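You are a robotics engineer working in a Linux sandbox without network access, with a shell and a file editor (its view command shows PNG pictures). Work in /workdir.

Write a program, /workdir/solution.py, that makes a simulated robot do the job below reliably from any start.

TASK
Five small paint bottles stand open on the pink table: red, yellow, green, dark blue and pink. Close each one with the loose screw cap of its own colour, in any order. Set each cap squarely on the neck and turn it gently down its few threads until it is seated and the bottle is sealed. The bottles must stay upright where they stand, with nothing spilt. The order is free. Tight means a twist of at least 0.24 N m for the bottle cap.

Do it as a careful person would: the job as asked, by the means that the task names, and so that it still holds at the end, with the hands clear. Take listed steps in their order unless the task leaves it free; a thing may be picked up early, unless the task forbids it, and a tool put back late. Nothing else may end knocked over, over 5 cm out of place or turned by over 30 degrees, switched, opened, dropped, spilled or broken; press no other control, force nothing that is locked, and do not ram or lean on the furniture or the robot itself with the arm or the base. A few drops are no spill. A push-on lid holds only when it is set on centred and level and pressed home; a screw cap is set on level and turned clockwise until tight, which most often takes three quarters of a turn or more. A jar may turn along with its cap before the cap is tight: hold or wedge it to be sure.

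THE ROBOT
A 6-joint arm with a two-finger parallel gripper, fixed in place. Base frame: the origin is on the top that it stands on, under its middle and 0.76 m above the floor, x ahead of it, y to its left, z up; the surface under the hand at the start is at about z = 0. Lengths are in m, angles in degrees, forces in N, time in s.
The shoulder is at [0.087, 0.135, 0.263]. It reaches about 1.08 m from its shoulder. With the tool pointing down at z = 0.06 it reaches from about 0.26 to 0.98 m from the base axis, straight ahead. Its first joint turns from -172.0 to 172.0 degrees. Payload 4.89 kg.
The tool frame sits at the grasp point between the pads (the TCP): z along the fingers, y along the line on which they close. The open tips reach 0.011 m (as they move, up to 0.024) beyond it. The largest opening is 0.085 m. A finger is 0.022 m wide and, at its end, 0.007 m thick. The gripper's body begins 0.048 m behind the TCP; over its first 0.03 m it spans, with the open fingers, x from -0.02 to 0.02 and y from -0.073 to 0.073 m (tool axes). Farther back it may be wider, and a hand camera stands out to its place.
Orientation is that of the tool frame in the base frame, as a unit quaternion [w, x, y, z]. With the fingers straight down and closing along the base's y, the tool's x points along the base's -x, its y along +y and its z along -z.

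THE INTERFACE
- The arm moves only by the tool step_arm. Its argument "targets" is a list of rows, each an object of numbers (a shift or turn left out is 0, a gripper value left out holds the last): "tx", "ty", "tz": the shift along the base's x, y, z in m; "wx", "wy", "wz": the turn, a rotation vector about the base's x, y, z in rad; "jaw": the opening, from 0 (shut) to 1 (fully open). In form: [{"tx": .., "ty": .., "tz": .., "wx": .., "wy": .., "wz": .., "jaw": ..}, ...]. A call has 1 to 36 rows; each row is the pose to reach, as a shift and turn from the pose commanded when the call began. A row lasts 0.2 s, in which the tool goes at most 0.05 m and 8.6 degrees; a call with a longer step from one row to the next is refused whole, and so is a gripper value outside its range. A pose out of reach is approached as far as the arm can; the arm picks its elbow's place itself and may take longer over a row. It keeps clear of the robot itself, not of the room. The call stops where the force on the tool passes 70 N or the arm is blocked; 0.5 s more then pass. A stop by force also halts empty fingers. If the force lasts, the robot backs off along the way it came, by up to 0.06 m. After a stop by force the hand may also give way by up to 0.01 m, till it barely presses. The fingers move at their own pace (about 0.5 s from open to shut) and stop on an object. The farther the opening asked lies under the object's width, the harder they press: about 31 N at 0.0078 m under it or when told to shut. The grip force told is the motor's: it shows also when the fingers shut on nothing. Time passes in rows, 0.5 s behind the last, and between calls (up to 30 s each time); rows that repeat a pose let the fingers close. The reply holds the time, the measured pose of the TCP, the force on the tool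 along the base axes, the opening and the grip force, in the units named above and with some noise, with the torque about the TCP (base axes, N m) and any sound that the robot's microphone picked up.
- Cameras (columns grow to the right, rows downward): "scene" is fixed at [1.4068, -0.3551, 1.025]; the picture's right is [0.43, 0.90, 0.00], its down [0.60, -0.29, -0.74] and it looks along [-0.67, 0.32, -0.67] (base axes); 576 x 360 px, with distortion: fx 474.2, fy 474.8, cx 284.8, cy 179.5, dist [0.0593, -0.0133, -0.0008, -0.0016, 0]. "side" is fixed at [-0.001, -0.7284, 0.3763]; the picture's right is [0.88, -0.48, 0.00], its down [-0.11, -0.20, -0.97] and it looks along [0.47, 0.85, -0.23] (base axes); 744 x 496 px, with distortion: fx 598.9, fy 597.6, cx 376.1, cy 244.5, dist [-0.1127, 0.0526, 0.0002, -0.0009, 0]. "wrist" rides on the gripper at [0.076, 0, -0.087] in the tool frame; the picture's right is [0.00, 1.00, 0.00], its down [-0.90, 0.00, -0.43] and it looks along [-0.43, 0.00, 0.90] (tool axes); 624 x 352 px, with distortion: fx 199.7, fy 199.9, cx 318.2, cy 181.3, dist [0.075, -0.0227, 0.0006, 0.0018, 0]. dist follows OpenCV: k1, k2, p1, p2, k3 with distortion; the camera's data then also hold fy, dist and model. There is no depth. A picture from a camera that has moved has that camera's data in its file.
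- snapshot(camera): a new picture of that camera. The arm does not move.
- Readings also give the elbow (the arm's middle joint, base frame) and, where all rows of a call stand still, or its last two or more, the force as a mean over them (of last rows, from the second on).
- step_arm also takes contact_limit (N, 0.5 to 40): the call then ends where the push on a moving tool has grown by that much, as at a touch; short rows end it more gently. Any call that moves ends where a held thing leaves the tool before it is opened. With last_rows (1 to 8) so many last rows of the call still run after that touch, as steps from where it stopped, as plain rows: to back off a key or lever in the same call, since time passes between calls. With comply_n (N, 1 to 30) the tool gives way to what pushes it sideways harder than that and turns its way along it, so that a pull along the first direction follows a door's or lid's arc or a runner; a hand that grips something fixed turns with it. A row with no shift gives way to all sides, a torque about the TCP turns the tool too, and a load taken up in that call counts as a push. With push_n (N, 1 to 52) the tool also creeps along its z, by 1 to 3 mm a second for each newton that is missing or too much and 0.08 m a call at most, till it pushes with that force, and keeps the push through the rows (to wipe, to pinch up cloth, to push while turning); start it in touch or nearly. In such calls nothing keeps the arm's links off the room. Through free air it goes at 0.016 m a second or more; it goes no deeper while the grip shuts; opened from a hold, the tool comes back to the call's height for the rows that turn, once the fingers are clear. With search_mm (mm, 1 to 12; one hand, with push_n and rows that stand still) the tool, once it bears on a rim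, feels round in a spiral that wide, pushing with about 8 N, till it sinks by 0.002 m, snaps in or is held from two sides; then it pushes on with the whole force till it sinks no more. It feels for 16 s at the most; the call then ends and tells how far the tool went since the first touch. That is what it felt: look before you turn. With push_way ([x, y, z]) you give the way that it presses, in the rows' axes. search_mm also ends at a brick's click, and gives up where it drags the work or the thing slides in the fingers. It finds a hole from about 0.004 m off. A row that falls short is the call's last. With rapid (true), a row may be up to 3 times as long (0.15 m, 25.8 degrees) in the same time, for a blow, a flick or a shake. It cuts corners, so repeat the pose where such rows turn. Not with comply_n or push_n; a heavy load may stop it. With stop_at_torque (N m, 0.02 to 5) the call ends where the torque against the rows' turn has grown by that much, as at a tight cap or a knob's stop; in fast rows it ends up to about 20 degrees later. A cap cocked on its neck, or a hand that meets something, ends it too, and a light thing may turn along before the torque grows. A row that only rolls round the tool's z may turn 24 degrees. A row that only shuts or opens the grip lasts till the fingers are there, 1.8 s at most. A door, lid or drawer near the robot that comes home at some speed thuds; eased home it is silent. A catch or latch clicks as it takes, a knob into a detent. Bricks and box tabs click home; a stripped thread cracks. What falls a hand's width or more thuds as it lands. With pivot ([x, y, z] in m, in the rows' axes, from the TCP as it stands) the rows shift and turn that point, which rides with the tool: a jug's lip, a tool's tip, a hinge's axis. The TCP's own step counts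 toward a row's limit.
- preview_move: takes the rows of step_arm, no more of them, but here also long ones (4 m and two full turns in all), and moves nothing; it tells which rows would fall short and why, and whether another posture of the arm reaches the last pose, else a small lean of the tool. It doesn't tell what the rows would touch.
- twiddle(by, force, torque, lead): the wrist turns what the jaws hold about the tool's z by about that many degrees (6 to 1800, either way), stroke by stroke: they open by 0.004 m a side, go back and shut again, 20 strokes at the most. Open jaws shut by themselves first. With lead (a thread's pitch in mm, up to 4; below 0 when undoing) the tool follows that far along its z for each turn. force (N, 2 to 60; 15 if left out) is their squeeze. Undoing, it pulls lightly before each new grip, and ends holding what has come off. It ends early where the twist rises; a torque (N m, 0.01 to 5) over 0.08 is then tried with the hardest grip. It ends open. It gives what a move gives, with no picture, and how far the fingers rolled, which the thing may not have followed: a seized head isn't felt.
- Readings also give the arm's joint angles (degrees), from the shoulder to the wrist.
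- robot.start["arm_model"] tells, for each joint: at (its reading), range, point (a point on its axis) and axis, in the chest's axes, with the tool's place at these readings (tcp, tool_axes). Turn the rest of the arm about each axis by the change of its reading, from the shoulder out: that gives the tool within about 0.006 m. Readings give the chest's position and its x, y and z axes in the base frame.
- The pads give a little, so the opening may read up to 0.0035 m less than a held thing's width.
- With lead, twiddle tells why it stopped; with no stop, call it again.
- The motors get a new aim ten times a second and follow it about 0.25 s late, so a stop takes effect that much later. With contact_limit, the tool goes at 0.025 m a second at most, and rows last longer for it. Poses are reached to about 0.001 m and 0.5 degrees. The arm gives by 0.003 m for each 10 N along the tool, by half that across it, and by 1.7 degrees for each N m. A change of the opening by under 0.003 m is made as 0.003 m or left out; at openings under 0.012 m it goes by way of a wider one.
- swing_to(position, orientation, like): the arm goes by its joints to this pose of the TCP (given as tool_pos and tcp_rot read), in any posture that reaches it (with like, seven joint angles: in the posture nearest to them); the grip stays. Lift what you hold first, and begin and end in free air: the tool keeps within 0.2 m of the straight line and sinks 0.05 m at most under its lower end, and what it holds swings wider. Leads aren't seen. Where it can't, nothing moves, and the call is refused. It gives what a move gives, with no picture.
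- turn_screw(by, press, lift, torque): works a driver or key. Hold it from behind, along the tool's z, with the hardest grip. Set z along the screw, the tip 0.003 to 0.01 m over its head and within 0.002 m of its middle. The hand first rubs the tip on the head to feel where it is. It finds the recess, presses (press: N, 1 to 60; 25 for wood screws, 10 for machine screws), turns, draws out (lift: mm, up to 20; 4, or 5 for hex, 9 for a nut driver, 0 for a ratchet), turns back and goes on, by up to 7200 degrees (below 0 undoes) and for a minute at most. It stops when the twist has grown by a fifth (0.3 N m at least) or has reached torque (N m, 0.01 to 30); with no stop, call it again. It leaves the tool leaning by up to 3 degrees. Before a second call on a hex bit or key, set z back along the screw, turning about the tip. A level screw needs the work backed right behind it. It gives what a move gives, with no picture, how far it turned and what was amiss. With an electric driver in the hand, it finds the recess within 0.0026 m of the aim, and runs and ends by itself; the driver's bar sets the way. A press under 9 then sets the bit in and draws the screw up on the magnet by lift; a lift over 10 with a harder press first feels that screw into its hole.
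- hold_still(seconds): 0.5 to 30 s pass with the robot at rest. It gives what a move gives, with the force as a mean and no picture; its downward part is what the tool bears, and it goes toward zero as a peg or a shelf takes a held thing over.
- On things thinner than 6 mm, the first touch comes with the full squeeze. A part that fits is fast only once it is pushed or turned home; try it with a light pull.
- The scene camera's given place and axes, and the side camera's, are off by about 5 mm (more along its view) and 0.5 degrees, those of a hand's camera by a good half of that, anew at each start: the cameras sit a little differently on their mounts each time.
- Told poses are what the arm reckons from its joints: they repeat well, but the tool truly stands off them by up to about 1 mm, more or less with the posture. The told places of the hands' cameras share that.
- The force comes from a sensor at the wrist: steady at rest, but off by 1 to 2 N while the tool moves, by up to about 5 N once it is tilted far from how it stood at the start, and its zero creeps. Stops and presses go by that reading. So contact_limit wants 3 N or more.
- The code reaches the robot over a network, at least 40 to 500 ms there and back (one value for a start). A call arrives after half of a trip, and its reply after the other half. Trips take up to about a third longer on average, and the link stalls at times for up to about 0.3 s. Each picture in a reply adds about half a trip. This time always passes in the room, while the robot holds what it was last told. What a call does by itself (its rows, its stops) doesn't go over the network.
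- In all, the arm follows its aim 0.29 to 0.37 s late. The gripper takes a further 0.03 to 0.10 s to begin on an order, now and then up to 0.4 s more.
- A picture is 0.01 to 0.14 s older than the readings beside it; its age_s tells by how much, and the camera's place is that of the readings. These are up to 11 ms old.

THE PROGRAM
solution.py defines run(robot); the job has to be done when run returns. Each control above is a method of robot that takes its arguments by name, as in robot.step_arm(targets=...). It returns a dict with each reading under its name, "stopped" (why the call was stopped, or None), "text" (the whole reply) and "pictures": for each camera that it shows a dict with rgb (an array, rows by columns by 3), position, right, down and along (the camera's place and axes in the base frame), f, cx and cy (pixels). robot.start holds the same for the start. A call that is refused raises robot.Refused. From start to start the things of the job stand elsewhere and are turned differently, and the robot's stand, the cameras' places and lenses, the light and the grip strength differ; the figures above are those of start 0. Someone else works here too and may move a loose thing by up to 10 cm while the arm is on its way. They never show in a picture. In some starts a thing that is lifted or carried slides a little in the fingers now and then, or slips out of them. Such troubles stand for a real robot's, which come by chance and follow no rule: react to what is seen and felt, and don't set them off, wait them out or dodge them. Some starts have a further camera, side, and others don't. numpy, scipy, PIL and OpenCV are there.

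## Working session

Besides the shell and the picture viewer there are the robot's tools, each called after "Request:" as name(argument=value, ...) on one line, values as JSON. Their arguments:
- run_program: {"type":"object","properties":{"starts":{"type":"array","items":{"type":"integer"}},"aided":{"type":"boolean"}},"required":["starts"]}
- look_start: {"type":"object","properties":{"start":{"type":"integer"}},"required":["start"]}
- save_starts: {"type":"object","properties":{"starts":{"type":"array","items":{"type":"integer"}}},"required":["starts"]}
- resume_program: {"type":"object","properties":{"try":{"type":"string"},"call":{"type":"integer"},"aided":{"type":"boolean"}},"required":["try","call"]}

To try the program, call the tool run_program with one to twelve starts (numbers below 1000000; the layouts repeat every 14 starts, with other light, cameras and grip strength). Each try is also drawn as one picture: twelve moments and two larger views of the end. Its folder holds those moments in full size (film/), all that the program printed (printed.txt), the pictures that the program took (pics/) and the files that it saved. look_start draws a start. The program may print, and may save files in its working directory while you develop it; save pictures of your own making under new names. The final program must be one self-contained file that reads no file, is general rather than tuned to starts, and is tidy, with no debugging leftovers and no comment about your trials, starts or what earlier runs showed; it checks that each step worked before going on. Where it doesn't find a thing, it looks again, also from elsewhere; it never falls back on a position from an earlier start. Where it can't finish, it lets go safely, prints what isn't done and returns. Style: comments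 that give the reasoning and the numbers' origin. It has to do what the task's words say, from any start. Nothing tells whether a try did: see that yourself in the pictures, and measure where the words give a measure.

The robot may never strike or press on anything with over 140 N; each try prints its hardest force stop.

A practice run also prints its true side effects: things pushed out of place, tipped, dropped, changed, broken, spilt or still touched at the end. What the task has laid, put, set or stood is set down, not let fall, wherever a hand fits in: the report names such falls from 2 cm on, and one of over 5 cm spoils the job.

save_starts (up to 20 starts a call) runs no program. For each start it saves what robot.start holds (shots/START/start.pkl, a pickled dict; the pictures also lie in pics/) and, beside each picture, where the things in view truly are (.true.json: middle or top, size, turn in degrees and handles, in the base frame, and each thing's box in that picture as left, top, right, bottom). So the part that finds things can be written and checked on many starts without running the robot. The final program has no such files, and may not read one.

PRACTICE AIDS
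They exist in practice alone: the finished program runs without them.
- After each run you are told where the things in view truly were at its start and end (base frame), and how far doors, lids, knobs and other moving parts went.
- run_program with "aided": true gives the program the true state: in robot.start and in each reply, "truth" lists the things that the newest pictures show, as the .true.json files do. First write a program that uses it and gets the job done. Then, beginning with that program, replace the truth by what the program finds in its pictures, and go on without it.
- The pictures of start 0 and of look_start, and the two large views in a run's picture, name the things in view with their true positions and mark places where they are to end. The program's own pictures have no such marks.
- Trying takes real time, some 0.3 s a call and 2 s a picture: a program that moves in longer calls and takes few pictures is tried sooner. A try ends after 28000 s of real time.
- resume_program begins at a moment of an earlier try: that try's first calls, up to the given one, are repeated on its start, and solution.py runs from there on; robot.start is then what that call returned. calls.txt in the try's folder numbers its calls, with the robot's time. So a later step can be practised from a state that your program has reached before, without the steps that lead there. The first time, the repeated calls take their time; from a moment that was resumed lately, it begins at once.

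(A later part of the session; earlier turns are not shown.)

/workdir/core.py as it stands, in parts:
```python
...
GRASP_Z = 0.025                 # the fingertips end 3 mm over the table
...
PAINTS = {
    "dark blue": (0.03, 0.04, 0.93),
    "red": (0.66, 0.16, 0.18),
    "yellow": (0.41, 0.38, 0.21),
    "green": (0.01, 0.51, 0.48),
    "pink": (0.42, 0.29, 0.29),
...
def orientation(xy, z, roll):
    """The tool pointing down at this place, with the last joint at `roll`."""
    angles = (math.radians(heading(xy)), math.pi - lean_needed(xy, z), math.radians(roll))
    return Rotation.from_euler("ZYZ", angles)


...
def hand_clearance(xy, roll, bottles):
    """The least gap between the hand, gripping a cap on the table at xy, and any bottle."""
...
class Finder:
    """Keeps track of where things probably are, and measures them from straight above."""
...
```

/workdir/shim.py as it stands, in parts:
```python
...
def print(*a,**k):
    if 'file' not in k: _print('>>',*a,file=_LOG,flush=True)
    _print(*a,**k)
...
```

```bash
cd /workdir && sed -n 1,380p core.py
```

```text
"""Close five open paint bottles, each with the screw cap of its own colour.

The wrist camera finds caps and bottles by their circular edges. Each cap is picked up, set on its
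neck and run down with the fingers round it. A light bottle would spin long before the cap is
tight, so the last part of the turn is made with the shut fingertips pressing on the cap's top:
the table's friction then holds the bottle, and the wrist's torque sensor tells when it is tight.

Lengths are in m, forces in N, twists in N m and angles in degrees.
"""
import math
from contextlib import suppress
from dataclasses import dataclass, replace

import cv2
import numpy as np
from scipy import ndimage
from scipy.spatial.transform import Rotation

# The arm, from robot.start["arm_model"].
AXIS = np.array([0.06, 0.0])    # where the first joint's axis stands
SIDE_OFFSET = 0.134             # of the tool from the plane in which the arm folds
SHOULDER_Z = 0.263
ARM_SPAN = 0.813                # upper arm and forearm, less 4 mm so that the elbow stays bent
NEAREST = 0.22                  # to that axis: any nearer, the folded arm meets its own body
WRIST_BACK, WRIST_UP = 0.100, 0.242     # from the TCP of an upright tool to the forearm's end
ROLL_LIMIT = 165                # the last joint ends at 175
FIRST_ROLL = -160               # a rising roll turns clockwise, so work begins at the low end
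TILTING_ROLL = -90              # a tilt about the tool's y is then made by the wrist alone
CAMERA_X = 0.076                # the wrist camera's place along the tool's x
FULL_OPENING = 0.085
OPENING = 0.05                  # 11 mm of room on each side of a cap
TIP_REACH = 0.0236              # of the shut fingertips beyond the TCP

# The things' measures.
CAP_RADIUS, CAP_HEIGHT = 0.014, 0.016
BOTTLE_RADIUS, BOTTLE_HEIGHT = 0.021, 0.110
NECK_LENGTH = 0.0095            # how far a cap drops over the neck before it rests on the thread
SEATED_TOP_Z = 0.114            # of a seated cap's top
PITCH = 0.004

# Heights of the TCP.
SURVEY_Z = 0.28
TRAVEL_Z = 0.17                 # a held cap then clears a closed bottle by 30 mm
LOOK_Z = 0.16
GRASP_Z = 0.025                 # the fingertips end 3 mm over the table

# The circular edges (radius, height) by which a thing is known from above: a cap's top; a bottle's
# shoulder and open mouth; the shoulder and the cap's top of a closed one.
CIRCLES = {
    "cap": ((0.0136, CAP_HEIGHT),),
    "bottle": ((0.0208, 0.075), (0.0102, BOTTLE_HEIGHT)),
    "closed bottle": ((0.0208, 0.075), (0.0136, SEATED_TOP_Z)),
}
# A cap that has fallen on its side shows an oblong: (radius, height, direction of its axis).
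OBLONGS = [(0.0138, 0.018, math.radians(axis)) for axis in range(0, 180, 10)]
# From right above, a cap's circle scores about 0.7, its oblong 0.4 or more, and a clear bottle
# 0.45; from aside, less.
LEAST_SCORE = {"cap": 0.42, "upturned cap": 0.42, "lying cap": 0.35,
               "bottle": 0.25, "closed bottle": 0.25}
# From afar and aslant, a bottle also shows its foot; and, unlike a cup, it has no wide circle at
# the height of its neck. The third number is the circle's weight.
OUTLINES = {
    "cap": ((0.0136, CAP_HEIGHT, 0.6),),
    "bottle": ((0.0208, 0.003, 1 / 3), (0.0208, 0.075, 1 / 3), (0.0102, BOTTLE_HEIGHT, 1 / 3),
               (0.0208, 0.103, -1 / 3)),
}
# Shares of red, green and blue in each paint; the caps and the liquids have the same.
PAINTS = {
    "dark blue": (0.03, 0.04, 0.93),
    "red": (0.66, 0.16, 0.18),
    "yellow": (0.41, 0.38, 0.21),
    "green": (0.01, 0.51, 0.48),
    "pink": (0.42, 0.29, 0.29),
}

TIGHT_TWIST = 0.24              # asked for by the task
PRESS_FORCE = 57                # the table holds 0.004 to 0.006 N m per N
HARDEST_PRESS = 64              # it swings by 3 N while the tool turns, and the arm stops at 70
ROUNDS = 6                      # tries for each bottle
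SURVEYS = 14                    # looks over the whole table


class Setback(Exception):
    """A step did not work out; the bottle is tried again from a new look."""


@dataclass
class Thing:
    kind: str
    colour: str
    xy: np.ndarray
    score: float
    axis: float = None      # the direction (rad) of a lying cap's axis


# ---------------------------------------------------------------------------------- geometry

def polar(radius, azimuth):
    a = math.radians(azimuth)
    return AXIS + radius * np.array([math.cos(a), math.sin(a)])


def to_polar(xy):
    x, y = np.asarray(xy)[:2] - AXIS
    return math.hypot(x, y), math.degrees(math.atan2(y, x))


def heading(xy):
    """The first joint's angle with the tool over xy."""
    radius, azimuth = to_polar(xy)
    return azimuth - math.degrees(math.asin(SIDE_OFFSET / max(radius, SIDE_OFFSET)))


def lean_needed(xy, z):
    """The outward lean (rad) that brings a far place within reach; 0 for all others."""
    out = math.sqrt(max(to_polar(xy)[0] ** 2 - SIDE_OFFSET ** 2, 0))
    reach = WRIST_BACK + math.sqrt(ARM_SPAN ** 2 - (z + WRIST_UP - SHOULDER_Z) ** 2)
    return max(0.0, out - reach) / math.hypot(WRIST_BACK, WRIST_UP)


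def orientation(xy, z, roll):
    """The tool pointing down at this place, with the last joint at `roll`."""
    angles = (math.radians(heading(xy)), math.pi - lean_needed(xy, z), math.radians(roll))
    return Rotation.from_euler("ZYZ", angles)


def stand_for_camera(xy, z, roll):
    """Where the TCP has to be for the camera to look straight down on xy."""
    stand = np.array(xy, float)
    for _ in range(8):
        stand = xy - orientation(stand, z, roll).apply([CAMERA_X, 0, 0])[:2]
    return stand


def distance(a, b):
    return float(np.linalg.norm(np.asarray(a)[:2] - np.asarray(b)[:2]))


def hand_clearance(xy, roll, bottles):
    """The least gap between the hand, gripping a cap on the table at xy, and any bottle."""
    def from_box(p, x_from, x_to, half_y):
        return math.hypot(max(x_from - p[0], p[0] - x_to, 0), max(abs(p[1]) - half_y, 0))

    to_tool = orientation(xy, GRASP_Z, roll).inv()
    gap = 0.04                  # more than this is no better
    for bottle in bottles:
        p = to_tool.apply([*(bottle - xy), 0])
        gap = min(gap,
                  from_box(p, -0.02, 0.02, 0.073) - BOTTLE_RADIUS,      # fingers and knuckles
                  from_box(p, 0.0, 0.10, 0.045) - CAP_RADIUS)           # camera, at neck height
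    return gap


def askew(cap, roll):
    """By how much (0 to 90) the pads stand off a lying cap's axis; 0 for a cap on its end."""
    if cap.axis is None:
        return 0.0
    x, y, _ = orientation(cap.xy, GRASP_Z, roll).apply([1, 0, 0])
    return abs((math.degrees(math.atan2(y, x) - cap.axis) + 90) % 180 - 90)


def tilted(xy, angle):
    """The tool at the table, tilted about its y; a rising angle lifts the camera."""
    return orientation(xy, GRASP_Z, TILTING_ROLL) * Rotation.from_euler("y", angle, degrees=True)


def room_to_tilt(xy, points):
    """1 or more if the hand passes these points as it tilts by 45 degrees to either side over xy.
    It is then lower than a bottle up to 0.2 m from there, over a width of 0.19 m."""
    p = tilted(xy, 0).inv().apply(np.pad(points - xy, ((0, 0), (0, 1))))
    return float(np.abs(p[:, :2] / (0.2, 0.095)).max(axis=1).min())


# ------------------------------------------------------------------------------------ vision

def axis_around(centre, half, pitch):
    n = round(half / pitch)
    return centre + pitch * np.arange(-n, n + 1)


class View:
    """A wrist picture, which can be resampled onto any level plane."""

    def __init__(self, picture):
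        self.picture = picture
        self.eye = np.array(picture["position"], float)
        self.axes = np.array([picture["right"], picture["down"], picture["along"]], float)
        self.rgb = np.asarray(picture["rgb"], np.float32)
        # The root evens out light and shade, the median the exposure.
        self.tone = np.sqrt(self.rgb)
        self.tone *= 2 / max(float(np.median(self.tone[:190])), 1.0)
        # The fingers, and a cap between them, fill a wedge from row 190 down.
        rows, columns = np.indices(self.rgb.shape[:2])
        hand = (rows > 190) & (np.abs(columns - picture["cx"]) < 95 + 1.5 * (rows - 190))
        self.clear = (~hand).astype(np.float32)

    def on_plane(self, image, xs, ys, z, border=cv2.BORDER_REPLICATE):
        points = np.dstack([*np.meshgrid(xs, ys), np.full((len(ys), len(xs)), z)])
        q = (points - self.eye) @ self.axes.T
        x, y = (q[..., i] / np.maximum(q[..., 2], 1e-3) for i in (0, 1))
        k1, k2, p1, p2, k3 = self.picture["dist"]
        r2 = np.minimum(x * x + y * y, 3.2)     # the lens model holds only inside the picture
        gain = 1 + r2 * (k1 + r2 * (k2 + r2 * k3))
        u = self.picture["f"] * (x * gain + 2 * p1 * x * y + p2 * (r2 + 2 * x * x))
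        v = self.picture["fy"] * (y * gain + 2 * p2 * x * y + p1 * (r2 + 2 * y * y))
        return cv2.remap(image, (u + self.picture["cx"]).astype(np.float32),
                         (v + self.picture["cy"]).astype(np.float32),
                         cv2.INTER_LINEAR, borderMode=border)

    def visible(self, xs, ys, z):
        return self.on_plane(self.clear, xs, ys, z, cv2.BORDER_CONSTANT)

    def is_hollow(self, xy):
        """An upturned cap's inside has at most 2/3 of the brightness of its 2.5 mm wide rim."""
        xs, ys = (axis_around(c, CAP_RADIUS, 0.0005) for c in xy)
        image = self.on_plane(self.rgb, xs, ys, CAP_HEIGHT)
        radius = np.hypot(*np.meshgrid(xs - xy[0], ys - xy[1]))
        inside, rim = (image[(a <= radius) & (radius < b)].mean(axis=0)
                       for a, b in ((0, 0.007), (0.011, 0.0125)))
        return inside.max() < 0.8 * rim[inside.argmax()]

    def colour_at(self, xy, z, hollow=False):
        """The paint that most pixels round xy are nearest to. The table and the clear plastic
        pass for pink too, so a vote for pink counts less. The light in a hollow has been
        reflected twice, which squares its colour."""
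        xs, ys = (axis_around(c, 0.008, 0.001) for c in xy)
        image = cv2.blur(self.tone if hollow else self.rgb, (3, 3))
        pixels = self.on_plane(image, xs, ys, z).reshape(-1, 1, 3)
        shares = pixels / np.maximum(pixels.sum(axis=2, keepdims=True), 1)
        nearest = np.linalg.norm(shares - np.array(list(PAINTS.values())), axis=2).argmin(axis=1)
        votes = dict(zip(PAINTS, np.bincount(nearest, minlength=len(PAINTS))))
        votes["pink"] /= 1 if hollow else 3
        return max(votes, key=votes.get)

    def table(self, xs, ys):
        """R B / G^2 is over 1.3 on the pink table, lit or shaded, and under 1.15 on the floor."""
        r, g, b = cv2.split(self.on_plane(cv2.blur(self.rgb, (7, 7)) + 8, xs, ys, 0.0))
        return r * b > 1.25 * g * g

    def shows_table_near(self, xy):
        xs, ys = (axis_around(c, 0.07, 0.01) for c in xy)
        return np.mean(self.table(xs, ys) * self.visible(xs, ys, 0.0)) > 0.1

    def bare_and_taken(self):
        """The places under the camera that are bare table, and those off it or at some edge."""
        xs, ys = (axis_around(c, 0.15, 0.003) for c in self.eye[:2])
        image = self.on_plane(cv2.GaussianBlur(self.tone, (0, 0), 1.5), xs, ys, 0.0)
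        edge = cv2.morphologyEx(image, cv2.MORPH_GRADIENT, np.ones((3, 3))).max(axis=2) > 0.3
        bare = self.table(xs, ys) & ~edge
        seen = cv2.erode(self.visible(xs, ys, 0.0), np.ones((7, 7))) > 0.99
        places = np.dstack(np.meshgrid(xs, ys))
        return places[seen & bare], places[seen & ~bare]

    def match(self, xs, ys, radius, z, axis=None):
        """For each centre on the grid: how much of this circle lies along an edge (0 to 1). With
        the direction of an axis (rad), it is the oblong of a cap on its side instead."""
        pitch = xs[1] - xs[0]
        width = max(0.0005, pitch / 2)
        image = cv2.GaussianBlur(self.on_plane(self.tone, xs, ys, z), (0, 0), 0.8 * width / pitch)
        gx, gy = (cv2.Sobel(image, -1, *d) / (8000 * pitch) for d in ((1, 0), (0, 1)))
        # Edge directions are taken as double angles, so light-to-dark counts like dark-to-light.
        # The table's grain makes steps of about 0.03 a mm; what is well above that counts fully.
        strength = np.sqrt((gx * gx + gy * gy).sum(axis=2))
        weight = 1 / ((strength + 1e-4) * (strength + 0.07))
        x, y = np.meshgrid(*[axis_around(0.0, radius + 0.002 + 3 * width, pitch)] * 2)
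        off, normal = np.hypot(x, y) - radius, np.arctan2(y, x)
        if axis is not None:
            turned = (x + 1j * y) * np.exp(-1j * axis)
            ends, sides = np.abs(turned.real) - CAP_HEIGHT / 2, np.abs(turned.imag) - radius
            off, normal = np.maximum(ends, sides), axis + (sides > ends) * math.pi / 2
        ring = np.exp(-0.5 * (off / width) ** 2)
        ring = ring / ring.sum() * np.exp(2j * normal)
        return (cv2.filter2D(weight * (gx * gx - gy * gy).sum(axis=2), -1, ring.real.copy())
                + cv2.filter2D(weight * 2 * (gx * gy).sum(axis=2), -1, ring.imag.copy()))

    def match_at(self, xy, radius, z):
        xs, ys = (axis_around(c, radius + 0.003, 0.0005) for c in xy)
        return float(self.match(xs, ys, radius, z)[len(ys) // 2, len(xs) // 2])

    def fit(self, circles, xy, reach):
        """The circles' best common centre within `reach` of xy, and the worst one's score."""
        pitch = 0.0005
        margin = round((BOTTLE_RADIUS + 0.003) / pitch)
        xs, ys = (axis_around(c, reach + margin * pitch, pitch) for c in xy)
        maps = np.array([self.match(xs, ys, *circle) for circle in circles])
        total = maps.sum(axis=0)
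        inner = total[margin:-margin, margin:-margin]
        i, j = np.add(np.unravel_index(inner.argmax(), inner.shape), margin)

        def vertex(a, b, c):
            return pitch * np.clip(0.5 * (a - c) / min(a - 2 * b + c, -1e-9), -1, 1)

        centre = np.array([xs[j] + vertex(*total[i, j - 1:j + 2]),
                           ys[i] + vertex(*total[i - 1:i + 2, j])])
        return centre, float(maps[:, i, j].min())

    def thing_below(self, kind):
        """What best passes for a cap, or for a bottle, within 25 mm from under the camera."""
        return self.cap_below() if kind == "cap" else self.bottle_below()

    def cap_below(self):
        centre, score = self.fit(CIRCLES["cap"], self.eye[:2], 0.025)
        if score < 0.5:
            fits = {oblong: self.fit([oblong], self.eye[:2], 0.025) for oblong in OBLONGS}
            (_, z, axis), (middle, best) = max(fits.items(), key=lambda item: item[1][1])
            if best > score:
                return Thing("lying cap", self.colour_at(middle, z), middle, best, axis)
        hollow = self.is_hollow(centre)
        return Thing("upturned cap" if hollow else "cap",
                     self.colour_at(centre, CAP_HEIGHT, hollow), centre, score)

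    def bottle_below(self):
        kind = "bottle"
        centre, score = self.fit(CIRCLES[kind], self.eye[:2], 0.025)
        # The mouth's circle is as clear as the wider one on an open bottle; on a closed one it is
        # at most half as clear.
        top, top_score = self.fit(CIRCLES["closed bottle"], self.eye[:2], 0.025)
        if (self.match_at(centre, *CIRCLES["bottle"][-1])
                < 0.65 * self.match_at(top, *CIRCLES["closed bottle"][-1])):
            kind, centre, score = "closed bottle", top, top_score
        return Thing(kind, self.colour_at(centre, CIRCLES[kind][-1][1]), centre, score)


def spot(views, kind, oblongs=()):
    """What may be things of this kind, or show one of these oblongs, from overlapping views."""
    pitch, half = 0.0015, 170           # each view is used up to 0.25 m from under its eye
    top = CIRCLES[kind][-1][1]
    cells = np.round(np.array([view.eye[:2] for view in views]) / pitch).astype(int)
    low, high = cells.min(axis=0) - half, cells.max(axis=0) + half + 1
    all_xs, all_ys = (pitch * np.arange(a, b) for a, b in zip(low, high))
    total, weights = np.zeros((2, len(all_ys), len(all_xs)), np.float32)
    best_weight, best_view = np.zeros_like(total), np.zeros(total.shape, int)
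    for index, (view, cell) in enumerate(zip(views, cells - low)):
        columns, rows = (slice(c - half, c + half + 1) for c in cell)
        xs, ys = all_xs[columns], all_ys[rows]
        score = sum(share * view.match(xs, ys, r, z) for r, z, share in OUTLINES[kind])
        for oblong in oblongs:
            score = np.maximum(score, 0.65 * view.match(xs, ys, *oblong))
        # Steep views count most, as they show whole circles; the dilation forgives the 3 mm by
        # which the camera may sit off its told place.
        slant = np.hypot(*np.meshgrid(xs - view.eye[0], ys - view.eye[1])) / (view.eye[2] - top)
        weight = (np.clip((1.0 - slant) / 0.7, 0, 1)
                  * cv2.erode(view.visible(xs, ys, top), np.ones((13, 13))))
        total[rows, columns] += weight * cv2.dilate(score, np.ones((5, 5)))
        weights[rows, columns] += weight
        best_view[rows, columns][weight > best_weight[rows, columns]] = index
        best_weight[rows, columns] = np.maximum(best_weight[rows, columns], weight)
    score = cv2.GaussianBlur(total / (weights + 0.2), (0, 0), 1.5)
    things = []
    for i, j in np.argwhere((score == ndimage.maximum_filter(score, 27)) & (score > 0.16)):
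        xy = np.array([all_xs[j], all_ys[i]])
        colour = views[best_view[i, j]].colour_at(xy, min(top, 0.1))
        things.append(Thing(kind, colour, xy, score[i, j]))
    return things


# --------------------------------------------------------------------------------------- arm

class Arm:
    """Moves of the tool, and the newest readings."""

    def __init__(self, robot):
        self.robot = robot
        self.state = robot.start
        self.held_width = 2 * CAP_RADIUS

    @property
    def position(self):
        return np.array(self.state["tool_pos"], float)

    @property
    def rotation(self):
        w, x, y, z = self.state["tcp_rot"]
        return Rotation.from_quat([x, y, z, w])

    @property
    def level_axes(self):
        """Turns a shift along the tool's x and y into one along the base's."""
        return self.rotation.as_matrix()[:2, :2]
```

```bash
cd /workdir && sed -n 380,720p core.py
```

```text
    @property
    def roll(self):
        return self.state["joint angles"][-1]

    @property
    def force(self):
        return np.array(self.state.get("mean force", self.state["contact_force"]), float)

    @property
    def twist(self):
        return self.state["ft_torque"][2]

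    @staticmethod
    def rows(moves):
        return [dict(zip(("tx", "ty", "tz", "wx", "wy", "wz"), map(float, (*shift, *turn))))
                for shift, turn in moves]

    def reaches(self, poses):
        """Whether the arm could go through these (position, rotation) from where it stands."""
        moves = [(p - self.position, (r * self.rotation.inv()).as_rotvec()) for p, r in poses]
        return "fall short" not in self.robot.preview_move(targets=self.rows(moves))["text"]

    def send(self, moves, opening=None, **options):
        """Run rows of (shift, turn); tells why the call stopped, or None."""
        rows = self.rows(moves)
        if opening is not None:
            for row in rows:
                row["jaw"] = opening / FULL_OPENING
        self.state = self.robot.step_arm(targets=rows, **options)
        return self.state["stopped"]

    def nudge(self, shift=(0, 0, 0), turn=(0, 0, 0), rows=1, rest=0, **options):
        """An even move in `rows` rows, and `rest` more rows at its end."""
        parts = [min(1.0, (i + 1) / rows) for i in range(rows + rest)]
        return self.send([(np.multiply(shift, p), np.multiply(turn, p)) for p in parts], **options)

    def grip(self, opening):
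        self.nudge(rest=3, opening=opening)

    def take(self, width):
        """Grip with about 18 N: fingers that are told to shut would fling a cap that slips out."""
        self.held_width = width
        self.grip(width - 0.0045)
        if not self.holds_cap():
            self.grip(OPENING)
            raise Setback("the cap was missed")

    def holds_cap(self):
        """The pads give, so a cap reads up to 3.5 mm narrower than it is. A grip that has gone
        slack is renewed first: only then does the opening tell whether the cap is still there."""
        if self.state["finger_force"] < 5:
            self.grip(0.0)
        return -0.0035 < self.state["gripper_width"] - self.held_width < 0.002

    def descend(self, z):
        """Go straight down to z in short rows; True if something stops the tool on the way.

        The force reading jitters on the move, so a touch counts when it comes twice at one height.
        """
        touched_at = math.inf
        while (drop := self.position[2] - z) > 0.0005:
            rows = min(36, math.ceil(drop / 0.002))
            stopped = self.nudge((0, 0, -drop), rows=rows, contact_limit=4)
            if not stopped:
                break
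            if "left the tool" in stopped:
                raise Setback("the cap slipped out")
            if touched_at - self.position[2] < 0.001:
                return True
            touched_at = self.position[2]
        return False

    def rise(self, z=TRAVEL_Z):
        lift = z - self.position[2]
        if lift > 0.012:
            self.nudge((0, 0, lift), rows=math.ceil(lift / 0.025))

    def travel(self, xy, z, roll, opening=None):
        """Go there upright. The way is straight, which keeps a carried cap over the table, except
        that it bends round the base."""
        least = min(to_polar(self.position)[0], to_polar(xy)[0], 0.35)
        path = []
        for *place, height, angle in np.linspace((*self.position, self.roll), (*xy, z, roll), 600):
            radius, azimuth = to_polar(place)
            place = polar(max(radius, least), azimuth)
            path.append((np.array([*place, height]), orientation(place, height, angle)))
        self.follow(path, opening)

    def glide(self, position, rotation):
        """Go straight to this pose."""
        begin, turn = self.position, (rotation * self.rotation.inv()).as_rotvec()
        self.follow([(begin + part * (position - begin),
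                      Rotation.from_rotvec((part - 1) * turn) * rotation)
                     for part in np.linspace(0, 1, 100)])

    def follow(self, path, opening=None):
        """Go along a close-spaced list of (position, rotation)."""
        origin = last = (self.position, self.rotation)
        poses = []
        for pose in path:
            # A row may go 0.05 m and 8.6 degrees; these are some two thirds of that.
            if (np.linalg.norm(pose[0] - last[0]) > 0.033
                    or (pose[1] * last[1].inv()).magnitude() > math.radians(5.7)):
                poses.append(last := pose)
        poses += [path[-1]] * 2
        for first in range(0, len(poses), 22):      # 22 rows turn less than half a turn
            leg = poses[first:first + 22]
            moves = [(p - origin[0], (r * origin[1].inv()).as_rotvec()) for p, r in leg]
            stopped = self.send(moves, opening)
            if stopped:
                raise Setback(f"a move was cut short ({stopped})")
            origin = leg[-1]

    def settle(self, xy, z, roll):
        """Travel, then work off what is left of the error: the arm arrives within about 1 mm."""
        self.travel(xy, z, roll)
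        for _ in range(2):
            if distance(xy, self.position) > 0.0006:
                self.nudge(np.array([*xy, z]) - self.position, rest=1)
        if distance(xy, self.position) > 0.002:
            raise Setback("the place is out of reach")

    def look(self):
        return View(self.robot.snapshot(camera="wrist")["pictures"]["wrist"])


# ----------------------------------------------------------------------------------- finding

class Finder:
    """Keeps track of where things probably are, and measures them from straight above."""

    def __init__(self, arm):
        self.arm = arm
        self.hints = {"cap": [], "bottle": []}      # what the surveys took for such things
        self.known = {"cap": {}, "bottle": {}}      # by colour: what was checked from close by
        self.handled = set()                        # colours whose cap the fingers have been at
        self.camera_error = {}                      # by kind: how far off it appears, in tool axes
        self.surveys = 0

    def find(self, kind, colour, roll=FIRST_ROLL):
        """The thing, measured afresh; or None.

        If it is not where it was last seen, look round there, and then over the whole table.
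        """
        known = self.known[kind]
        if colour in known:
            thing = self.measure(kind, known[colour].xy, roll)
            if thing and thing.colour == colour:
                known[colour] = thing
            else:
                self.survey(around=known.pop(colour).xy)
        self.check_hints(kind, colour)
        if colour not in known and self.surveys < SURVEYS:
            self.survey()
            self.check_hints(kind, colour)
        return known.get(colour)

    def bottles_near(self, xy):
        """The bottles' places, with a new look at each that could have got into the hand's way:
        the hand spans 0.1 m from xy, and a thing may be moved by as much again."""
        known = self.known["bottle"]
        for colour in PAINTS:
            if colour not in known or distance(known[colour].xy, xy) < 0.2:
                self.find("bottle", colour)
        return [bottle.xy for bottle in known.values()]

    def survey(self, around=None):
        """Look over the table in front of the robot, or only round one place.

        The views lie on arcs, about 0.2 m from each other, so that each place is seen from
        several. An outer one is taken only if an earlier one shows the table going on there.
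        """
        shift = 0.4 * self.surveys % 1      # of a step: each survey sees the things anew
        if around is None:
            self.surveys += 1
        views = []
        self.arm.rise()
        for arc, radius in enumerate((0.34, 0.53, 0.72, 0.92)):
            steps = math.ceil(math.radians(120) * (radius - 0.04) / 0.2)
            azimuths = 35 - 120 * (np.arange(steps + 1) + shift) / steps
            for azimuth in azimuths[::-1] if arc % 2 else azimuths:
                middle = polar(radius - 0.03, azimuth)
                if around is not None:
                    wanted = distance(middle, around) < 0.23
                else:
                    wanted = arc == 0 or any(view.shows_table_near(middle) for view in views)
                if wanted:
                    stand = polar(radius, azimuth)
                    self.arm.travel(stand, SURVEY_Z, heading(stand) - azimuth)
                    views.append(self.arm.look())
        for kind, old in self.hints.items():
            oblongs = OBLONGS[::2] if kind == "cap" and self.handled else ()
            # Keep to what the arm reaches, and to the sector that the views cover well.
            new = [thing for thing in (spot(views, kind, oblongs) if views else [])
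                   if NEAREST < to_polar(thing.xy)[0] < 0.99 and -105 < to_polar(thing.xy)[1] < 38]
            if around is not None:
                new = ([thing for thing in new if distance(thing.xy, around) < 0.15]
                       + [thing for thing in old if distance(thing.xy, around) >= 0.15])
            self.hints[kind] = new
        return views

    def free_place(self):
        """The place on the table where the hand has the most room to tilt; or None."""
        bottles = np.array([bottle.xy for colour in PAINTS
                            if (bottle := self.find("bottle", colour))])
        bare, taken = map(np.vstack, zip(*(view.bare_and_taken() for view in self.survey())))
        places = [xy for xy in np.unique(bare.round(2), axis=0)[::3]
                  if 0.38 < to_polar(xy)[0] < 0.75 and -80 < to_polar(xy)[1] < 20
                  and room_to_tilt(xy, bottles) >= 1]
        taken = np.unique(taken.round(2), axis=0)
        # Most other things are flat, so a gap to a bottle has to be wider to count as much.
        places.sort(key=lambda xy: -min(room_to_tilt(xy, taken), 0.6 * room_to_tilt(xy, bottles)))
        while places:
            best = places[0]
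            self.arm.travel(best, TRAVEL_Z, TILTING_ROLL)
            if self.arm.reaches([(np.array([*best, GRASP_Z]), tilted(best, angle))
                                 for angle in (0, 50, -50)]):
                return best
            places = [xy for xy in places if distance(xy, best) > 0.04]
        return None

    def check_hints(self, kind, colour):
        """Look at the hints from close by, the likeliest first, until this thing is known."""
        hints = self.hints[kind]
        # A colour seen from afar may be wrong, so it only sets the order.
        hints.sort(key=lambda hint: hint.score * (1 if hint.colour == colour else 0.6))
        while hints and colour not in self.known[kind]:
            hint = hints.pop()
            if any(distance(hint.xy, thing.xy) < 0.025
                   for things in self.known.values() for thing in things.values()):
                continue
            thing = self.measure(kind, hint.xy, FIRST_ROLL)
            # A closed bottle or a fallen cap can only be the robot's own doing.
            if thing is None or thing.kind != kind and thing.colour not in self.handled:
                continue
            if thing.kind not in CIRCLES or self.has_right_height(kind, thing):
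                self.known[kind].setdefault(thing.colour, thing)
                if kind not in self.camera_error:
                    self.calibrate(kind, thing.xy)

    def look_down(self, xy, roll):
        # Close to the base, the camera has to ride beside the tool instead of beyond it.
        if to_polar(stand_for_camera(xy, LOOK_Z, roll))[0] < NEAREST:
            roll = -90
        self.arm.rise()
        self.arm.travel(stand_for_camera(xy, LOOK_Z, roll), LOOK_Z, roll)
        return self.arm.look()

    def error(self, kind):
        """How far off things of this kind appear as the tool now stands."""
        any_kind = next(iter(self.camera_error.values()), np.zeros(2))
        return self.arm.level_axes @ self.camera_error.get(kind, any_kind)

    def measure(self, kind, xy, roll):
        """The thing of this kind near xy, seen with the camera right over it; or None."""
        for _ in range(3):
            thing = self.look_down(xy, roll).thing_below(kind)
            from_aside = distance(thing.xy, xy) > 0.008
            if thing.score < LEAST_SCORE[thing.kind] * (0.6 if from_aside else 1):
                return None
            thing.xy -= self.error(kind)
            if distance(thing.xy, xy) < 0.004:
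                return thing
            xy = thing.xy
        return None

    def has_right_height(self, kind, thing):
        """From straight above, an empty cup shows a bottle's circles. From 40 mm aside, its bottom
        appears shifted by 20 mm, while no circle of a real neck does by more than 7 mm."""
        view = self.look_down(thing.xy + self.arm.level_axes @ (0.04, 0), FIRST_ROLL)
        expected = thing.xy + self.error(kind)
        centre, score = view.fit(CIRCLES[thing.kind][-1:], expected, 0.02)
        return score > 0.35 and distance(centre, expected) < 0.011

    def calibrate(self, kind, xy):
        """The camera sits some mm off its told place. That error turns with the tool, so it is half
        the difference between two views from opposite sides."""
        if lean_needed(stand_for_camera(xy, LOOK_Z, 90), LOOK_Z) > math.radians(1):
            return
        places = []
        for roll in (-90, 90):
            thing = self.look_down(xy, roll).thing_below(kind)
            if abs(self.arm.roll - roll) > 3 or thing.score < LEAST_SCORE[kind]:
                return          # the next thing of this kind may suit better
            places.append(thing.xy)
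        error = self.arm.level_axes.T @ (places[1] - places[0]) / 2
        if np.linalg.norm(error) < 0.009:
            self.camera_error[kind] = error


# --------------------------------------------------------------------------------------- job

@dataclass
class Grasp:
    """A cap in the fingers."""
    cap: Thing
    roll: float         # with which it was taken from the table
    foot: np.ndarray    # the middle of its lower edge, in the tool frame


class Job:
    MOST_SLIDE = 0.007  # of a cap up the fingers; with more, their tips would meet the shoulder
    RUN_DOWN = 228      # the thread runs free for 240 degrees

    def __init__(self, robot):
        self.arm = Arm(robot)
        self.finder = Finder(self.arm)
        self.grasp = None
        self.failed_rolls = {colour: [] for colour in PAINTS}

    def close(self, colour):
        self.free_hand()
        bottle = self.find("bottle", colour)
        if bottle.kind != "closed bottle":
            self.pick_cap(self.upright_cap(colour))
            self.set_on(self.find("bottle", colour))
            try:
                self.run_down()
            finally:
                self.let_go()   # once turned, the cap would lift the bottle
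            bottle = self.find("bottle", colour)
        self.tighten(bottle)
        if self.find("bottle", colour).kind != "closed bottle":
            raise Setback("the bottle is not seen standing with its cap on")

    def find(self, kind, colour, roll=FIRST_ROLL):
        thing = self.finder.find(kind, colour, roll)
        if thing is None:
            raise Setback(f"the {kind} was not found")
        return thing

    def upright_cap(self, colour):
        """The cap, stood up first if it has fallen over. From above it can't be told which end
        of a lying cap is the open one, so a first turn may leave it on its top."""
        for _ in range(3):
            cap = self.find("cap", colour)
            if cap.kind == "cap":
                return cap
            self.turn_over(cap)
        raise Setback("the cap could not be stood up")
```

```bash
cd /workdir && sed -n 720,1000p core.py; cat /tmp/exp3.py; cat /tmp/edlib.py
```

```text
        raise Setback("the cap could not be stood up")

    def choose_roll(self, cap, bottles):
        """The roll with the most room for the hand. Room counts less where the fingers have met
        something before; and a lying cap has to be taken squarely, by its sides or its ends."""
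        def merit(roll):
            untried = all(abs((roll - other + 90) % 180 - 90) > 40
                          for other in self.failed_rolls[cap.colour])
            return round(hand_clearance(cap.xy, roll, bottles), 3) * (1 if untried else 0.3)

        return max((roll for roll in range(FIRST_ROLL, ROLL_LIMIT, 5)
                    if not 6 < askew(cap, roll) < 84), key=merit)

    def pick_cap(self, seen):
        arm, failed = self.arm, self.failed_rolls[seen.colour]
        bottles = self.finder.bottles_near(seen.xy)
        roll = self.choose_roll(seen, bottles)
        cap = self.find("cap", seen.colour, roll)
        if cap.kind != seen.kind or distance(cap.xy, seen.xy) > 0.012:
            raise Setback("the cap was moved")
        # Right beside a bottle, the cap is taken off centre: the pads reach 11 mm to each side.
        aside = np.clip(0.004 - hand_clearance(cap.xy, roll, bottles), 0, 0.009)
        xy = cap.xy + orientation(cap.xy, GRASP_Z, roll).apply([aside, 0, 0])[:2]
        if hand_clearance(xy, roll, bottles) < 0.002:
            raise Setback("there is no room for the hand at the cap")
        del self.finder.known["cap"][cap.colour]    # taken or missed, it has to be found anew
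        self.finder.handled.add(cap.colour)
        failed.append(roll)
        arm.travel(xy, LOOK_Z, roll, OPENING)
        if arm.descend(GRASP_Z + 0.02):
            raise Setback("something is in the way to the cap")
        arm.settle(xy, GRASP_Z + 0.02, roll)
        # A touch in the last 6 mm, as of the hand on a bottle's neck, still leaves enough to grip.
        if arm.descend(GRASP_Z) and arm.position[2] > GRASP_Z + 0.006:
            raise Setback("the hand came down on something")
        arm.take(CAP_HEIGHT if askew(cap, roll) > 45 else 2 * CAP_RADIUS)
        failed.pop()
        # The fingers have centred the cap along the tool's y.
        foot = arm.rotation.inv().apply(np.array([*cap.xy, 0]) - arm.position) * (1, 0, 1)
        self.grasp = Grasp(cap, roll, foot)
        arm.rise()
        self.check_grasp()

    def set_down(self, xy, roll):
        """Set the held cap on the table at xy; the open fingers stay round it."""
        arm, cap = self.arm, self.grasp.cap
        arm.travel(xy - orientation(xy, GRASP_Z, roll).apply(self.grasp.foot)[:2], TRAVEL_Z, roll)
        # The cap may have slid along the fingers, so the table is felt for.
        blocked = arm.descend(GRASP_Z - 0.012) and arm.position[2] > GRASP_Z + 0.015
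        self.check_grasp()
        if blocked:
            raise Setback("the place for the cap is taken")
        arm.grip(OPENING)
        self.grasp = None
        self.finder.known["cap"][cap.colour] = replace(cap, xy=xy)

    def turn_over(self, cap):
        """Take a fallen cap to a free place, and tip it over there till it stands on an end."""
        arm, place = self.arm, self.finder.free_place()
        if place is None:
            raise Setback("there is no room to turn the fallen cap over")
        self.pick_cap(cap)
        self.set_down(place, TILTING_ROLL + (90 if arm.held_width == CAP_HEIGHT else 0))
        arm.travel(place, GRASP_Z, TILTING_ROLL)
        try:
            if cap.kind == "upturned cap":
                self.quarter_turn(place, lying=False)
            self.quarter_turn(place, lying=True)
        finally:
            arm.grip(OPENING)
            arm.rise()
            arm.glide(arm.position, tilted(place, 0))

    def quarter_turn(self, xy, lying):
        """Tip the cap between the open fingers over by 90 degrees: grip it with the hand tilted one
        way, and set it down with the hand tilted the other way."""
        arm = self.arm
        # With the cap's middle here, at the pads' ends, their corners stay 3 mm over the table.
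        middle = (0.004 if lying else -0.004, 0, 0.022)
        before, after = (CAP_RADIUS, CAP_HEIGHT / 2) if lying else (CAP_HEIGHT / 2, CAP_RADIUS)

        def tilt(angle, height, lift):
            """Swing over by way of a lift; True if the way down to this height is blocked."""
            rotation = tilted(xy, angle)
            position = np.array([*xy, height]) - rotation.apply(middle)
            arm.nudge((0, 0, lift), rows=3)
            arm.glide(position + (0, 0, lift), rotation)
            return arm.descend(position[2])

        if tilt(45, before, 0.008):
            raise Setback("the fingers came down on something")
        arm.take(2 * CAP_RADIUS)
        tilt(-45, after - 0.002, 0.018)
        arm.grip(OPENING)

    def check_grasp(self):
        if not self.arm.holds_cap():
            raise Setback("the cap slipped out")

    def touch_with_cap(self, lowest):
        """Lower the cap until it bears; gives the TCP's height."""
        touched = self.arm.descend(lowest)
        self.check_grasp()
        if not touched:
            raise Setback("no bottle was felt under the cap")
        return self.arm.position[2]

    def set_on(self, bottle):
        """Lower the cap over the neck, down to the start of the thread.

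        The cap clears the neck by only 0.7 mm, about the arm's own scatter, and feeling round on
        the rim would tip so light a bottle. So the cap is lifted again whenever it meets the rim,
        and is tried at the likeliest place that the touches so far have not ruled out.
        """
        arm, foot = self.arm, self.grasp.foot
        unslid = BOTTLE_HEIGHT + foot[2]        # the TCP's height with the cap on the rim
        above = unslid + 0.011
        upright = orientation(bottle.xy, above, FIRST_ROLL)
        centred = bottle.xy - upright.apply(foot)[:2]
        # The cap may have slid along the fingers, so the rim is first felt for, 5 mm off centre.
        aim = centred - upright.apply([0.005, 0, 0])[:2]
        arm.travel(aim, LOOK_Z, FIRST_ROLL)
        arm.settle(aim, above, FIRST_ROLL)
        rim = self.touch_with_cap(unslid - 0.02)
        places = centred + np.dstack(np.meshgrid(*[axis_around(0.0, 0.006, 0.00025)] * 2))
        # The errors of camera and arm add up to 1 or 2 mm as a rule, but can reach 5.
        chance = (1 + (np.linalg.norm(places - centred, axis=2) / 0.002) ** 2) ** -2
        drift = np.zeros(2)                     # how far the arm tends to land from its aim
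        for _ in range(110):
            if unslid - rim > self.MOST_SLIDE:
                raise Setback("the cap has slid too far up the fingers")
            aim = places.reshape(-1, 2)[ndimage.gaussian_filter(chance, 2).argmax()]
            up, across = (0, 0, 0.004), (*(aim - drift - arm.position[:2]), 0.004)
            arm.send([(shift, (0, 0, 0)) for shift in (up, up, across, across)])
            height = self.touch_with_cap(rim - NECK_LENGTH - 0.008)
            if height < rim - 2 / 3 * NECK_LENGTH:
                return
            rim, landed = height, arm.position[:2]
            drift += 0.5 * (landed - aim)
            chance *= 1 - 0.9 * np.exp(-(np.linalg.norm(places - landed, axis=2) / 0.001) ** 4)
        raise Setback("the cap did not slip over the neck")

    def run_down(self):
        """Turn the cap down its free thread. A push of 15 N keeps the bottle from turning along."""
        arm = self.arm
        axis = arm.rotation.apply([0, 0, 1])
        off_centre = self.grasp.foot * (1, 0, 0)
        if np.linalg.norm(off_centre) > 0.002:
            arm.grip(OPENING)
            arm.nudge(arm.rotation.apply(off_centre), rows=2, rest=1)
        arm.grip(0.0)
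        arm.nudge(rest=7, push_n=15)
        height = arm.position[2]
        try:
            for part in (1, 2, 3):
                if arm.nudge(turn=axis * math.radians(self.RUN_DOWN / 3), rows=13, push_n=15):
                    raise Setback("the turn of the cap was cut short")
                lead = PITCH * self.RUN_DOWN / 360 * part / 3
                if not 0.6 * lead - 0.0007 < height - arm.position[2] < lead + 0.004:
                    raise Setback("the cap does not follow the thread")
        finally:
            arm.nudge(rest=6, push_n=1)

    def let_go(self):
        self.arm.grip(OPENING)
        self.grasp = None
        self.arm.rise()

    def tighten(self, bottle):
        """Press on the cap's top with the shut fingertips, and turn until the cap is tight."""
        arm = self.arm
        if bottle.kind != "closed bottle":
            raise Setback("the cap is not seen on the bottle")
        seated = SEATED_TOP_Z + TIP_REACH
        tips = orientation(bottle.xy, seated + 0.008, FIRST_ROLL).apply([0, 0, TIP_REACH])
        xy = bottle.xy - tips[:2]
        arm.grip(0.0)
        arm.travel(xy, LOOK_Z, FIRST_ROLL)
        arm.settle(xy, seated + 0.008, FIRST_ROLL)
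        press = Press(arm)
        # An open mouth is 4 mm lower than a seated cap's top, a cap at the thread's start 3 higher.
        if not arm.descend(seated - 0.006) or not -0.002 < arm.position[2] - seated < 0.0045:
            raise Setback("the cap is not felt on the thread")
        try:
            press.build_up()
            tight = press.turn_until_tight()
        finally:
            press.release()
        if not tight:
            raise Setback("the cap did not get tight")
        if arm.position[2] - seated > 0.002:
            raise Setback("the cap is stuck above its seat")

    def free_hand(self):
        """Get back up to free air; a cap that is still in the fingers is set down where it lay."""
        arm = self.arm
        arm.rise()
        if self.grasp and arm.holds_cap():
            self.set_down(self.grasp.cap.xy, self.grasp.roll)
            arm.rise()
        self.grasp = None


class Press:
    """A hard, straight push with the tool, made in small steps from where it stands in free air.

    The arm gives under it by 0.35 to 0.6 mm a newton, and would creep outward by about 0.23 of
    that. A bottle tips at a side force of a fifth of the push, so each step also takes out side
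    force and lean.
    """

    def __init__(self, arm):
        self.arm = arm
        twists = []
        for _ in range(3):
            arm.nudge(rest=2)
            twists.append(arm.twist)
        self.zero_twist, self.zero_force = np.mean(twists), arm.force
        self.place, self.axis = arm.position[:2], arm.rotation.apply([0, 0, 1])
        self.shifted, self.tilted = np.zeros(3), np.zeros(3)

    @property
    def twist(self):
        return self.arm.twist - self.zero_twist

    def step(self, push, roll):
        """Get nearer to this push and turn clockwise by `roll`; gives the push reached."""
        arm = self.arm
        force = arm.force - self.zero_force
        deeper = np.clip(0.0003 * (push - force[2]), -0.002, 0.004)
        outward = polar(1, heading(self.place)) - AXIS
        astray = arm.position[:2] - 0.0003 * force[:2] - self.place
        shift = np.array([*(-0.6 * astray - 0.23 * deeper * outward), -deeper])
        tilt = 0.6 * np.cross(arm.rotation.apply([0, 0, 1]), self.axis)
        self.shifted += shift
        self.tilted += tilt
        # Rolling about the axis as commanded, not as it stands, keeps the tilt's direction.
        spin = Rotation.from_rotvec(self.tilted).apply(self.axis) * math.radians(roll)
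        if arm.nudge(shift, tilt + spin, rows=2 if roll else 4, rest=0 if roll else 2):
            self.shifted, self.tilted = np.zeros(3), np.zeros(3)    # a stop ends the push itself
            raise Setback("the press on the cap was cut short")
        return arm.force[2] - self.zero_force[2]

    def build_up(self):
        for _ in range(16):
            if self.step(PRESS_FORCE, roll=0) > PRESS_FORCE - 2.5:
                break

    def turn_until_tight(self):
        """One twist reading scatters by about 0.03 N m, so two must be far over the mark, or five
        a little. The twist rises within 9 steps; if it stalls, the bottle is turning along and
        has to be pressed harder."""
        twists = [0.0] * 5
        while self.arm.roll < ROLL_LIMIT and (loaded := sum(t > 0.15 for t in twists)) < 24:
            self.step(PRESS_FORCE if loaded < 9 else HARDEST_PRESS, roll=4)
            twists.append(self.twist)
            if min(twists[-2:]) > TIGHT_TWIST + 0.07 or np.mean(twists[-5:]) > TIGHT_TWIST + 0.03:
                return True
        return False

    def release(self):
        self.arm.nudge(-self.shifted, -self.tilted, rows=8, rest=1)


def run(robot):
    job = Job(robot)
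    undone = dict.fromkeys(PAINTS, "not tried")
    for _ in range(ROUNDS):
        for colour in list(undone):
            try:
                job.close(colour)
                del undone[colour]
                print(f"The {colour} bottle is closed and tight.")
            except (Setback, robot.Refused) as setback:
                undone[colour] = setback
                print(f"Setback at the {colour} bottle: {setback}.")
    with suppress(Setback, robot.Refused):
        job.free_hand()
        job.arm.rise(SURVEY_Z)
    for colour, reason in undone.items():
        print(f"Not done: the {colour} bottle ({reason}).")

_job_run=run
def run(robot):
    job=Job(robot); arm=job.arm; F=job.finder
    place=F.free_place(); rng=np.random.default_rng(int(1e4*abs(robot.start['pictures']['scene']['position'][0])))
    for colour,state in zip(PAINTS,rng.permutation(['upturned','lying','lying','beside','beside upturned'])):
      try:
        cap=job.find('cap',colour); job.pick_cap(cap); target,roll=cap.xy,job.grasp.roll
        if state!='beside':
            job.set_down(place,-90); job.quarter_turn(place,False)
            if 'upturned' in state: job.quarter_turn(place,True)
            arm.rise(); arm.glide(arm.position,tilted(place,0))
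            job.pick_cap(job.find('cap',colour))
        B=[b.xy for b in F.known['bottle'].values()]
        if 'beside' in state:
            b=F.find('bottle',colour).xy; best=None
            for r in rng.permutation(np.arange(-160,160,10)):
                x=orientation(b,GRASP_Z,r).apply([1,0,0])[:2]; t=b+0.046*x
                if hand_clearance(t,r,B)>0.004 and t[0]-t[1]<0.78 and to_polar(t)[0]>0.36 and to_polar(t)[0]<0.85 and all(distance(t,c.xy)>0.06 for c in F.known['cap'].values()): best=t,r,x
            if best: target,roll,x=best
        job.set_down(target,int(roll))
        if 'beside' in state and best:
            # regrip off centre and shove it nearer
            arm.nudge((*(0.008*x),0),rows=2,rest=1); arm.grip(0.0235); arm.nudge((0,0,0.002),rest=1); arm.nudge((*(-0.008*x),0),rows=4,rest=1); arm.descend(GRASP_Z-0.005); arm.grip(0.05)
        arm.rise(); print('set up',colour,state,target)
      except Setback as e:
        print('setup',colour,e); arm.grip(0.05); job.grasp=None; arm.rise(); arm.glide(arm.position,orientation(arm.position,TRAVEL_Z,-90))
    robot.start=arm.state
    init=Finder.__init__
    def init2(s,a): init(s,a); s.handled=set(PAINTS)
    Finder.__init__=init2
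    _job_run(robot)
s=open('/workdir/core.py').read()
def rep(a,b,cnt=1):
    global s
    assert s.count(a)==cnt,(s.count(a),a); s=s.replace(a,b)
def between(a,b,new):
    global s
    assert s.count(a)==1,(s.count(a),a)
    i=s.index(a); j=s.index(b,i); s=s[:i]+new+s[j:]
def save(): open('/workdir/core.py','w').write(s)
```

```bash
cd /workdir && cat > /tmp/exp4.py <<'EOF'

_job_run=run
def run(robot):
    init=Finder.__init__
    def init2(s,a): init(s,a); s.handled=set(PAINTS)
    Finder.__init__=init2
    _job_run(robot)
EOF
cat core.py /tmp/exp4.py shim.py > solution.py && python3 -c "import solution" ; ls runs | tail -5; sed -n 398,406p runs/030_start72/calls.txt | cut -c1-200
```

```text
028_start76
029_start67
029_start72
030_start67
030_start72
398 906.0 s step_arm
399 907.6 s step_arm
400 915.5 s step_arm
401 917.1 s step_arm
402 919.0 s step_arm
403 921.1 s step_arm
404 926.5 s step_arm
405 926.8 s snapshot
406 929.3 s step_arm
```

Request:
resume_program(try="030_start72", call=403, aided=true)

```text
start 72: the program ran to its end; ended at 3403 s after 1239 calls; force stops 0; side effects: none; picture: runs/031_start72/film.png
truly, at the start (base frame, m): bottle of green watercolour middle [0.644, 0.193, 0.055], turned 102.0 degrees; bottle of red watercolour middle [0.472, -0.197, 0.055], turned -179.0 degrees; bottle of yellow watercolour middle [0.598, -0.304, 0.055], turned 113.0 degrees; bottle of dark blue watercolour middle [0.548, -0.155, 0.055], turned 158.0 degrees; bottle of pink watercolour middle [0.747, 0.007, 0.055], turned -161.0 degrees; bottle cap middle [0.445, -0.375, 0.008], turned 45.0 degrees; blue-hub syringe plunger middle [0.23, -0.288, 0.007], slid to 0.0306 (shut 0.0, open 0.053); blue-hub syringe middle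 [0.262, -0.235, 0.005], turned 149.0 degrees; bottle cap middle [0.552, -0.269, 0.008], turned 45.0 degrees; needle guard middle [0.164, -0.307, 0.003], turned 115.0 degrees; cocktail stick middle [0.191, -0.192, 0.001], turned 145.0 degrees; cocktail stick middle [0.167, -0.177, 0.001], turned 152.0 degrees; innermost cup of the lying stack middle [0.296, -0.037, 0.03], turned -13.0 degrees; bottle cap middle [0.658, -0.163, 0.008], turned 45.0 degrees; stacked paper cup middle [0.297, -0.032, 0.029], turned 175.0 degrees; stacked paper cup middle [0.298, -0.027, 0.028], turned 154.0 degrees
truly, at the end (base frame, m): bottle of green watercolour middle [0.643, 0.194, 0.055], turned 98.0 degrees; bottle of red watercolour middle [0.472, -0.197, 0.055], turned -179.0 degrees; bottle of yellow watercolour middle [0.602, -0.303, 0.055], turned 92.0 degrees; bottle of dark blue watercolour middle [0.551, -0.155, 0.055], turned 140.0 degrees; bottle of pink watercolour middle [0.747, 0.006, 0.055], turned -170.0 degrees; bottle cap middle [0.602, -0.303, 0.106], turned 10.0 degrees; bottle cap middle [0.551, -0.155, 0.106], turned 154.0 degrees; bottle cap middle [0.552, -0.264, 0.014], turned 83.0 degrees; bottle cap middle [0.747, 0.006, 0.106], turned 121.0 degrees
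truly, parts that move: blue-hub syringe plunger slides from 0 (shut) to 53 (open) mm: 30.6 at the start, 30.6 to 30.6 on the way, 30.6 at the end; green-hub syringe plunger slides from 0 (shut) to 53 (open) mm: -0 at the start, -0 to -0 on the way, -0 at the end; yellow-hub syringe plunger slides from 0 (shut) to 53 (open) mm: 25.5 at the start, 25.5 to 25.5 on the way, 25.5 at the end; turntable plate turns from 0 (shut) to 360 (open) degrees: -0 at the start, -0 to -0 on the way, -0 at the end
The dark blue bottle is closed and tight.
Setback at the red bottle: there is no room for the hand at the cap.
The yellow bottle is closed and tight.
The green bottle is closed and tight.
The pink bottle is closed and tight.
Setback at the red bottle: there is no room for the hand at the cap.
Setback at the red bottle: there is no room for the hand at the cap.
Setback at the red bottle: there is no room for the hand at the cap.
Setback at the red bottle: there is no room for the hand at the cap.
Setback at the red bottle: there is no room for the hand at the cap.
Not done: the red bottle (there is no room for the hand at the cap).
```

```bash
cd /workdir && grep -n "below\|height" runs/031_start72/log.txt | grep -i "red" | head -20; cat > /tmp/t1.py <<'EOF'
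import sys; sys.path.insert(0,'/workdir')
from core import *
B=[np.array(b) for b in ([0.643,0.194],[0.472,-0.197],[0.602,-0.303],[0.551,-0.155],[0.747,0.006])]
xy=np.array([0.552,-0.264])
for r in range(-160,165,10):
    x,y,_=orientation(xy,GRASP_Z,r).apply([1,0,0])
    print(r,round(math.degrees(math.atan2(y,x))),round(hand_clearance(xy,r,B),4))
EOF
python3 /tmp/t1.py
```

```text
87:   below bottle red [ 0.4717 -0.1989] 0.54
91:   height bottle red [ 0.4723 -0.1976] 0.54 True
173:   below bottle red [ 0.4717 -0.1991] 0.52
293:   below bottle red [ 0.4716 -0.1991] 0.54
299:   below lying cap red [ 0.5529 -0.2654] 0.61
305:   below bottle red [ 0.4718 -0.1992] 0.54
373:   below bottle red [ 0.4715 -0.1991] 0.54
380:   below lying cap red [ 0.5524 -0.2636] 0.62
394:   below bottle red [ 0.4714 -0.1991] 0.54
464:   below bottle red [ 0.4715 -0.1992] 0.53
508:   below bottle red [ 0.4721 -0.1989] 0.55
783:   below bottle red [ 0.4716 -0.199 ] 0.54
966:   below bottle red [ 0.4717 -0.1991] 0.53
969:   below lying cap red [ 0.5531 -0.2654] 0.61
975:   below bottle red [ 0.4716 -0.1991] 0.55
1045:   below bottle red [ 0.4717 -0.1993] 0.54
1052:   below lying cap red [ 0.5525 -0.2634] 0.65
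1057:   below bottle red [ 0.4717 -0.1993] 0.52
1060:   below lying cap red [ 0.553  -0.2654] 0.61
1066:   below bottle red [ 0.4716 -0.199 ] 0.54
-160 -62 -0.014
-150 -72 -0.014
-140 -82 -0.014
-130 -92 -0.0076
-120 -102 -0.0134
-110 -112 -0.021
-100 -122 -0.021
-90 -132 -0.021
-80 -142 -0.021
-70 -152 -0.0151
-60 -162 -0.0054
-50 -172 0.0032
-40 178 0.005
-30 168 -0.0103
-20 158 -0.014
-10 148 -0.0106
0 138 -0.0097
10 128 -0.012
20 118 -0.014
30 108 -0.01
40 98 -0.0059
50 88 -0.0051
60 78 -0.0134
70 68 -0.021
80 58 -0.021
90 48 -0.021
100 38 -0.021
110 28 -0.0151
120 18 -0.0065
130 8 -0.0135
140 -2 -0.014
150 -12 -0.014
160 -22 -0.014
```

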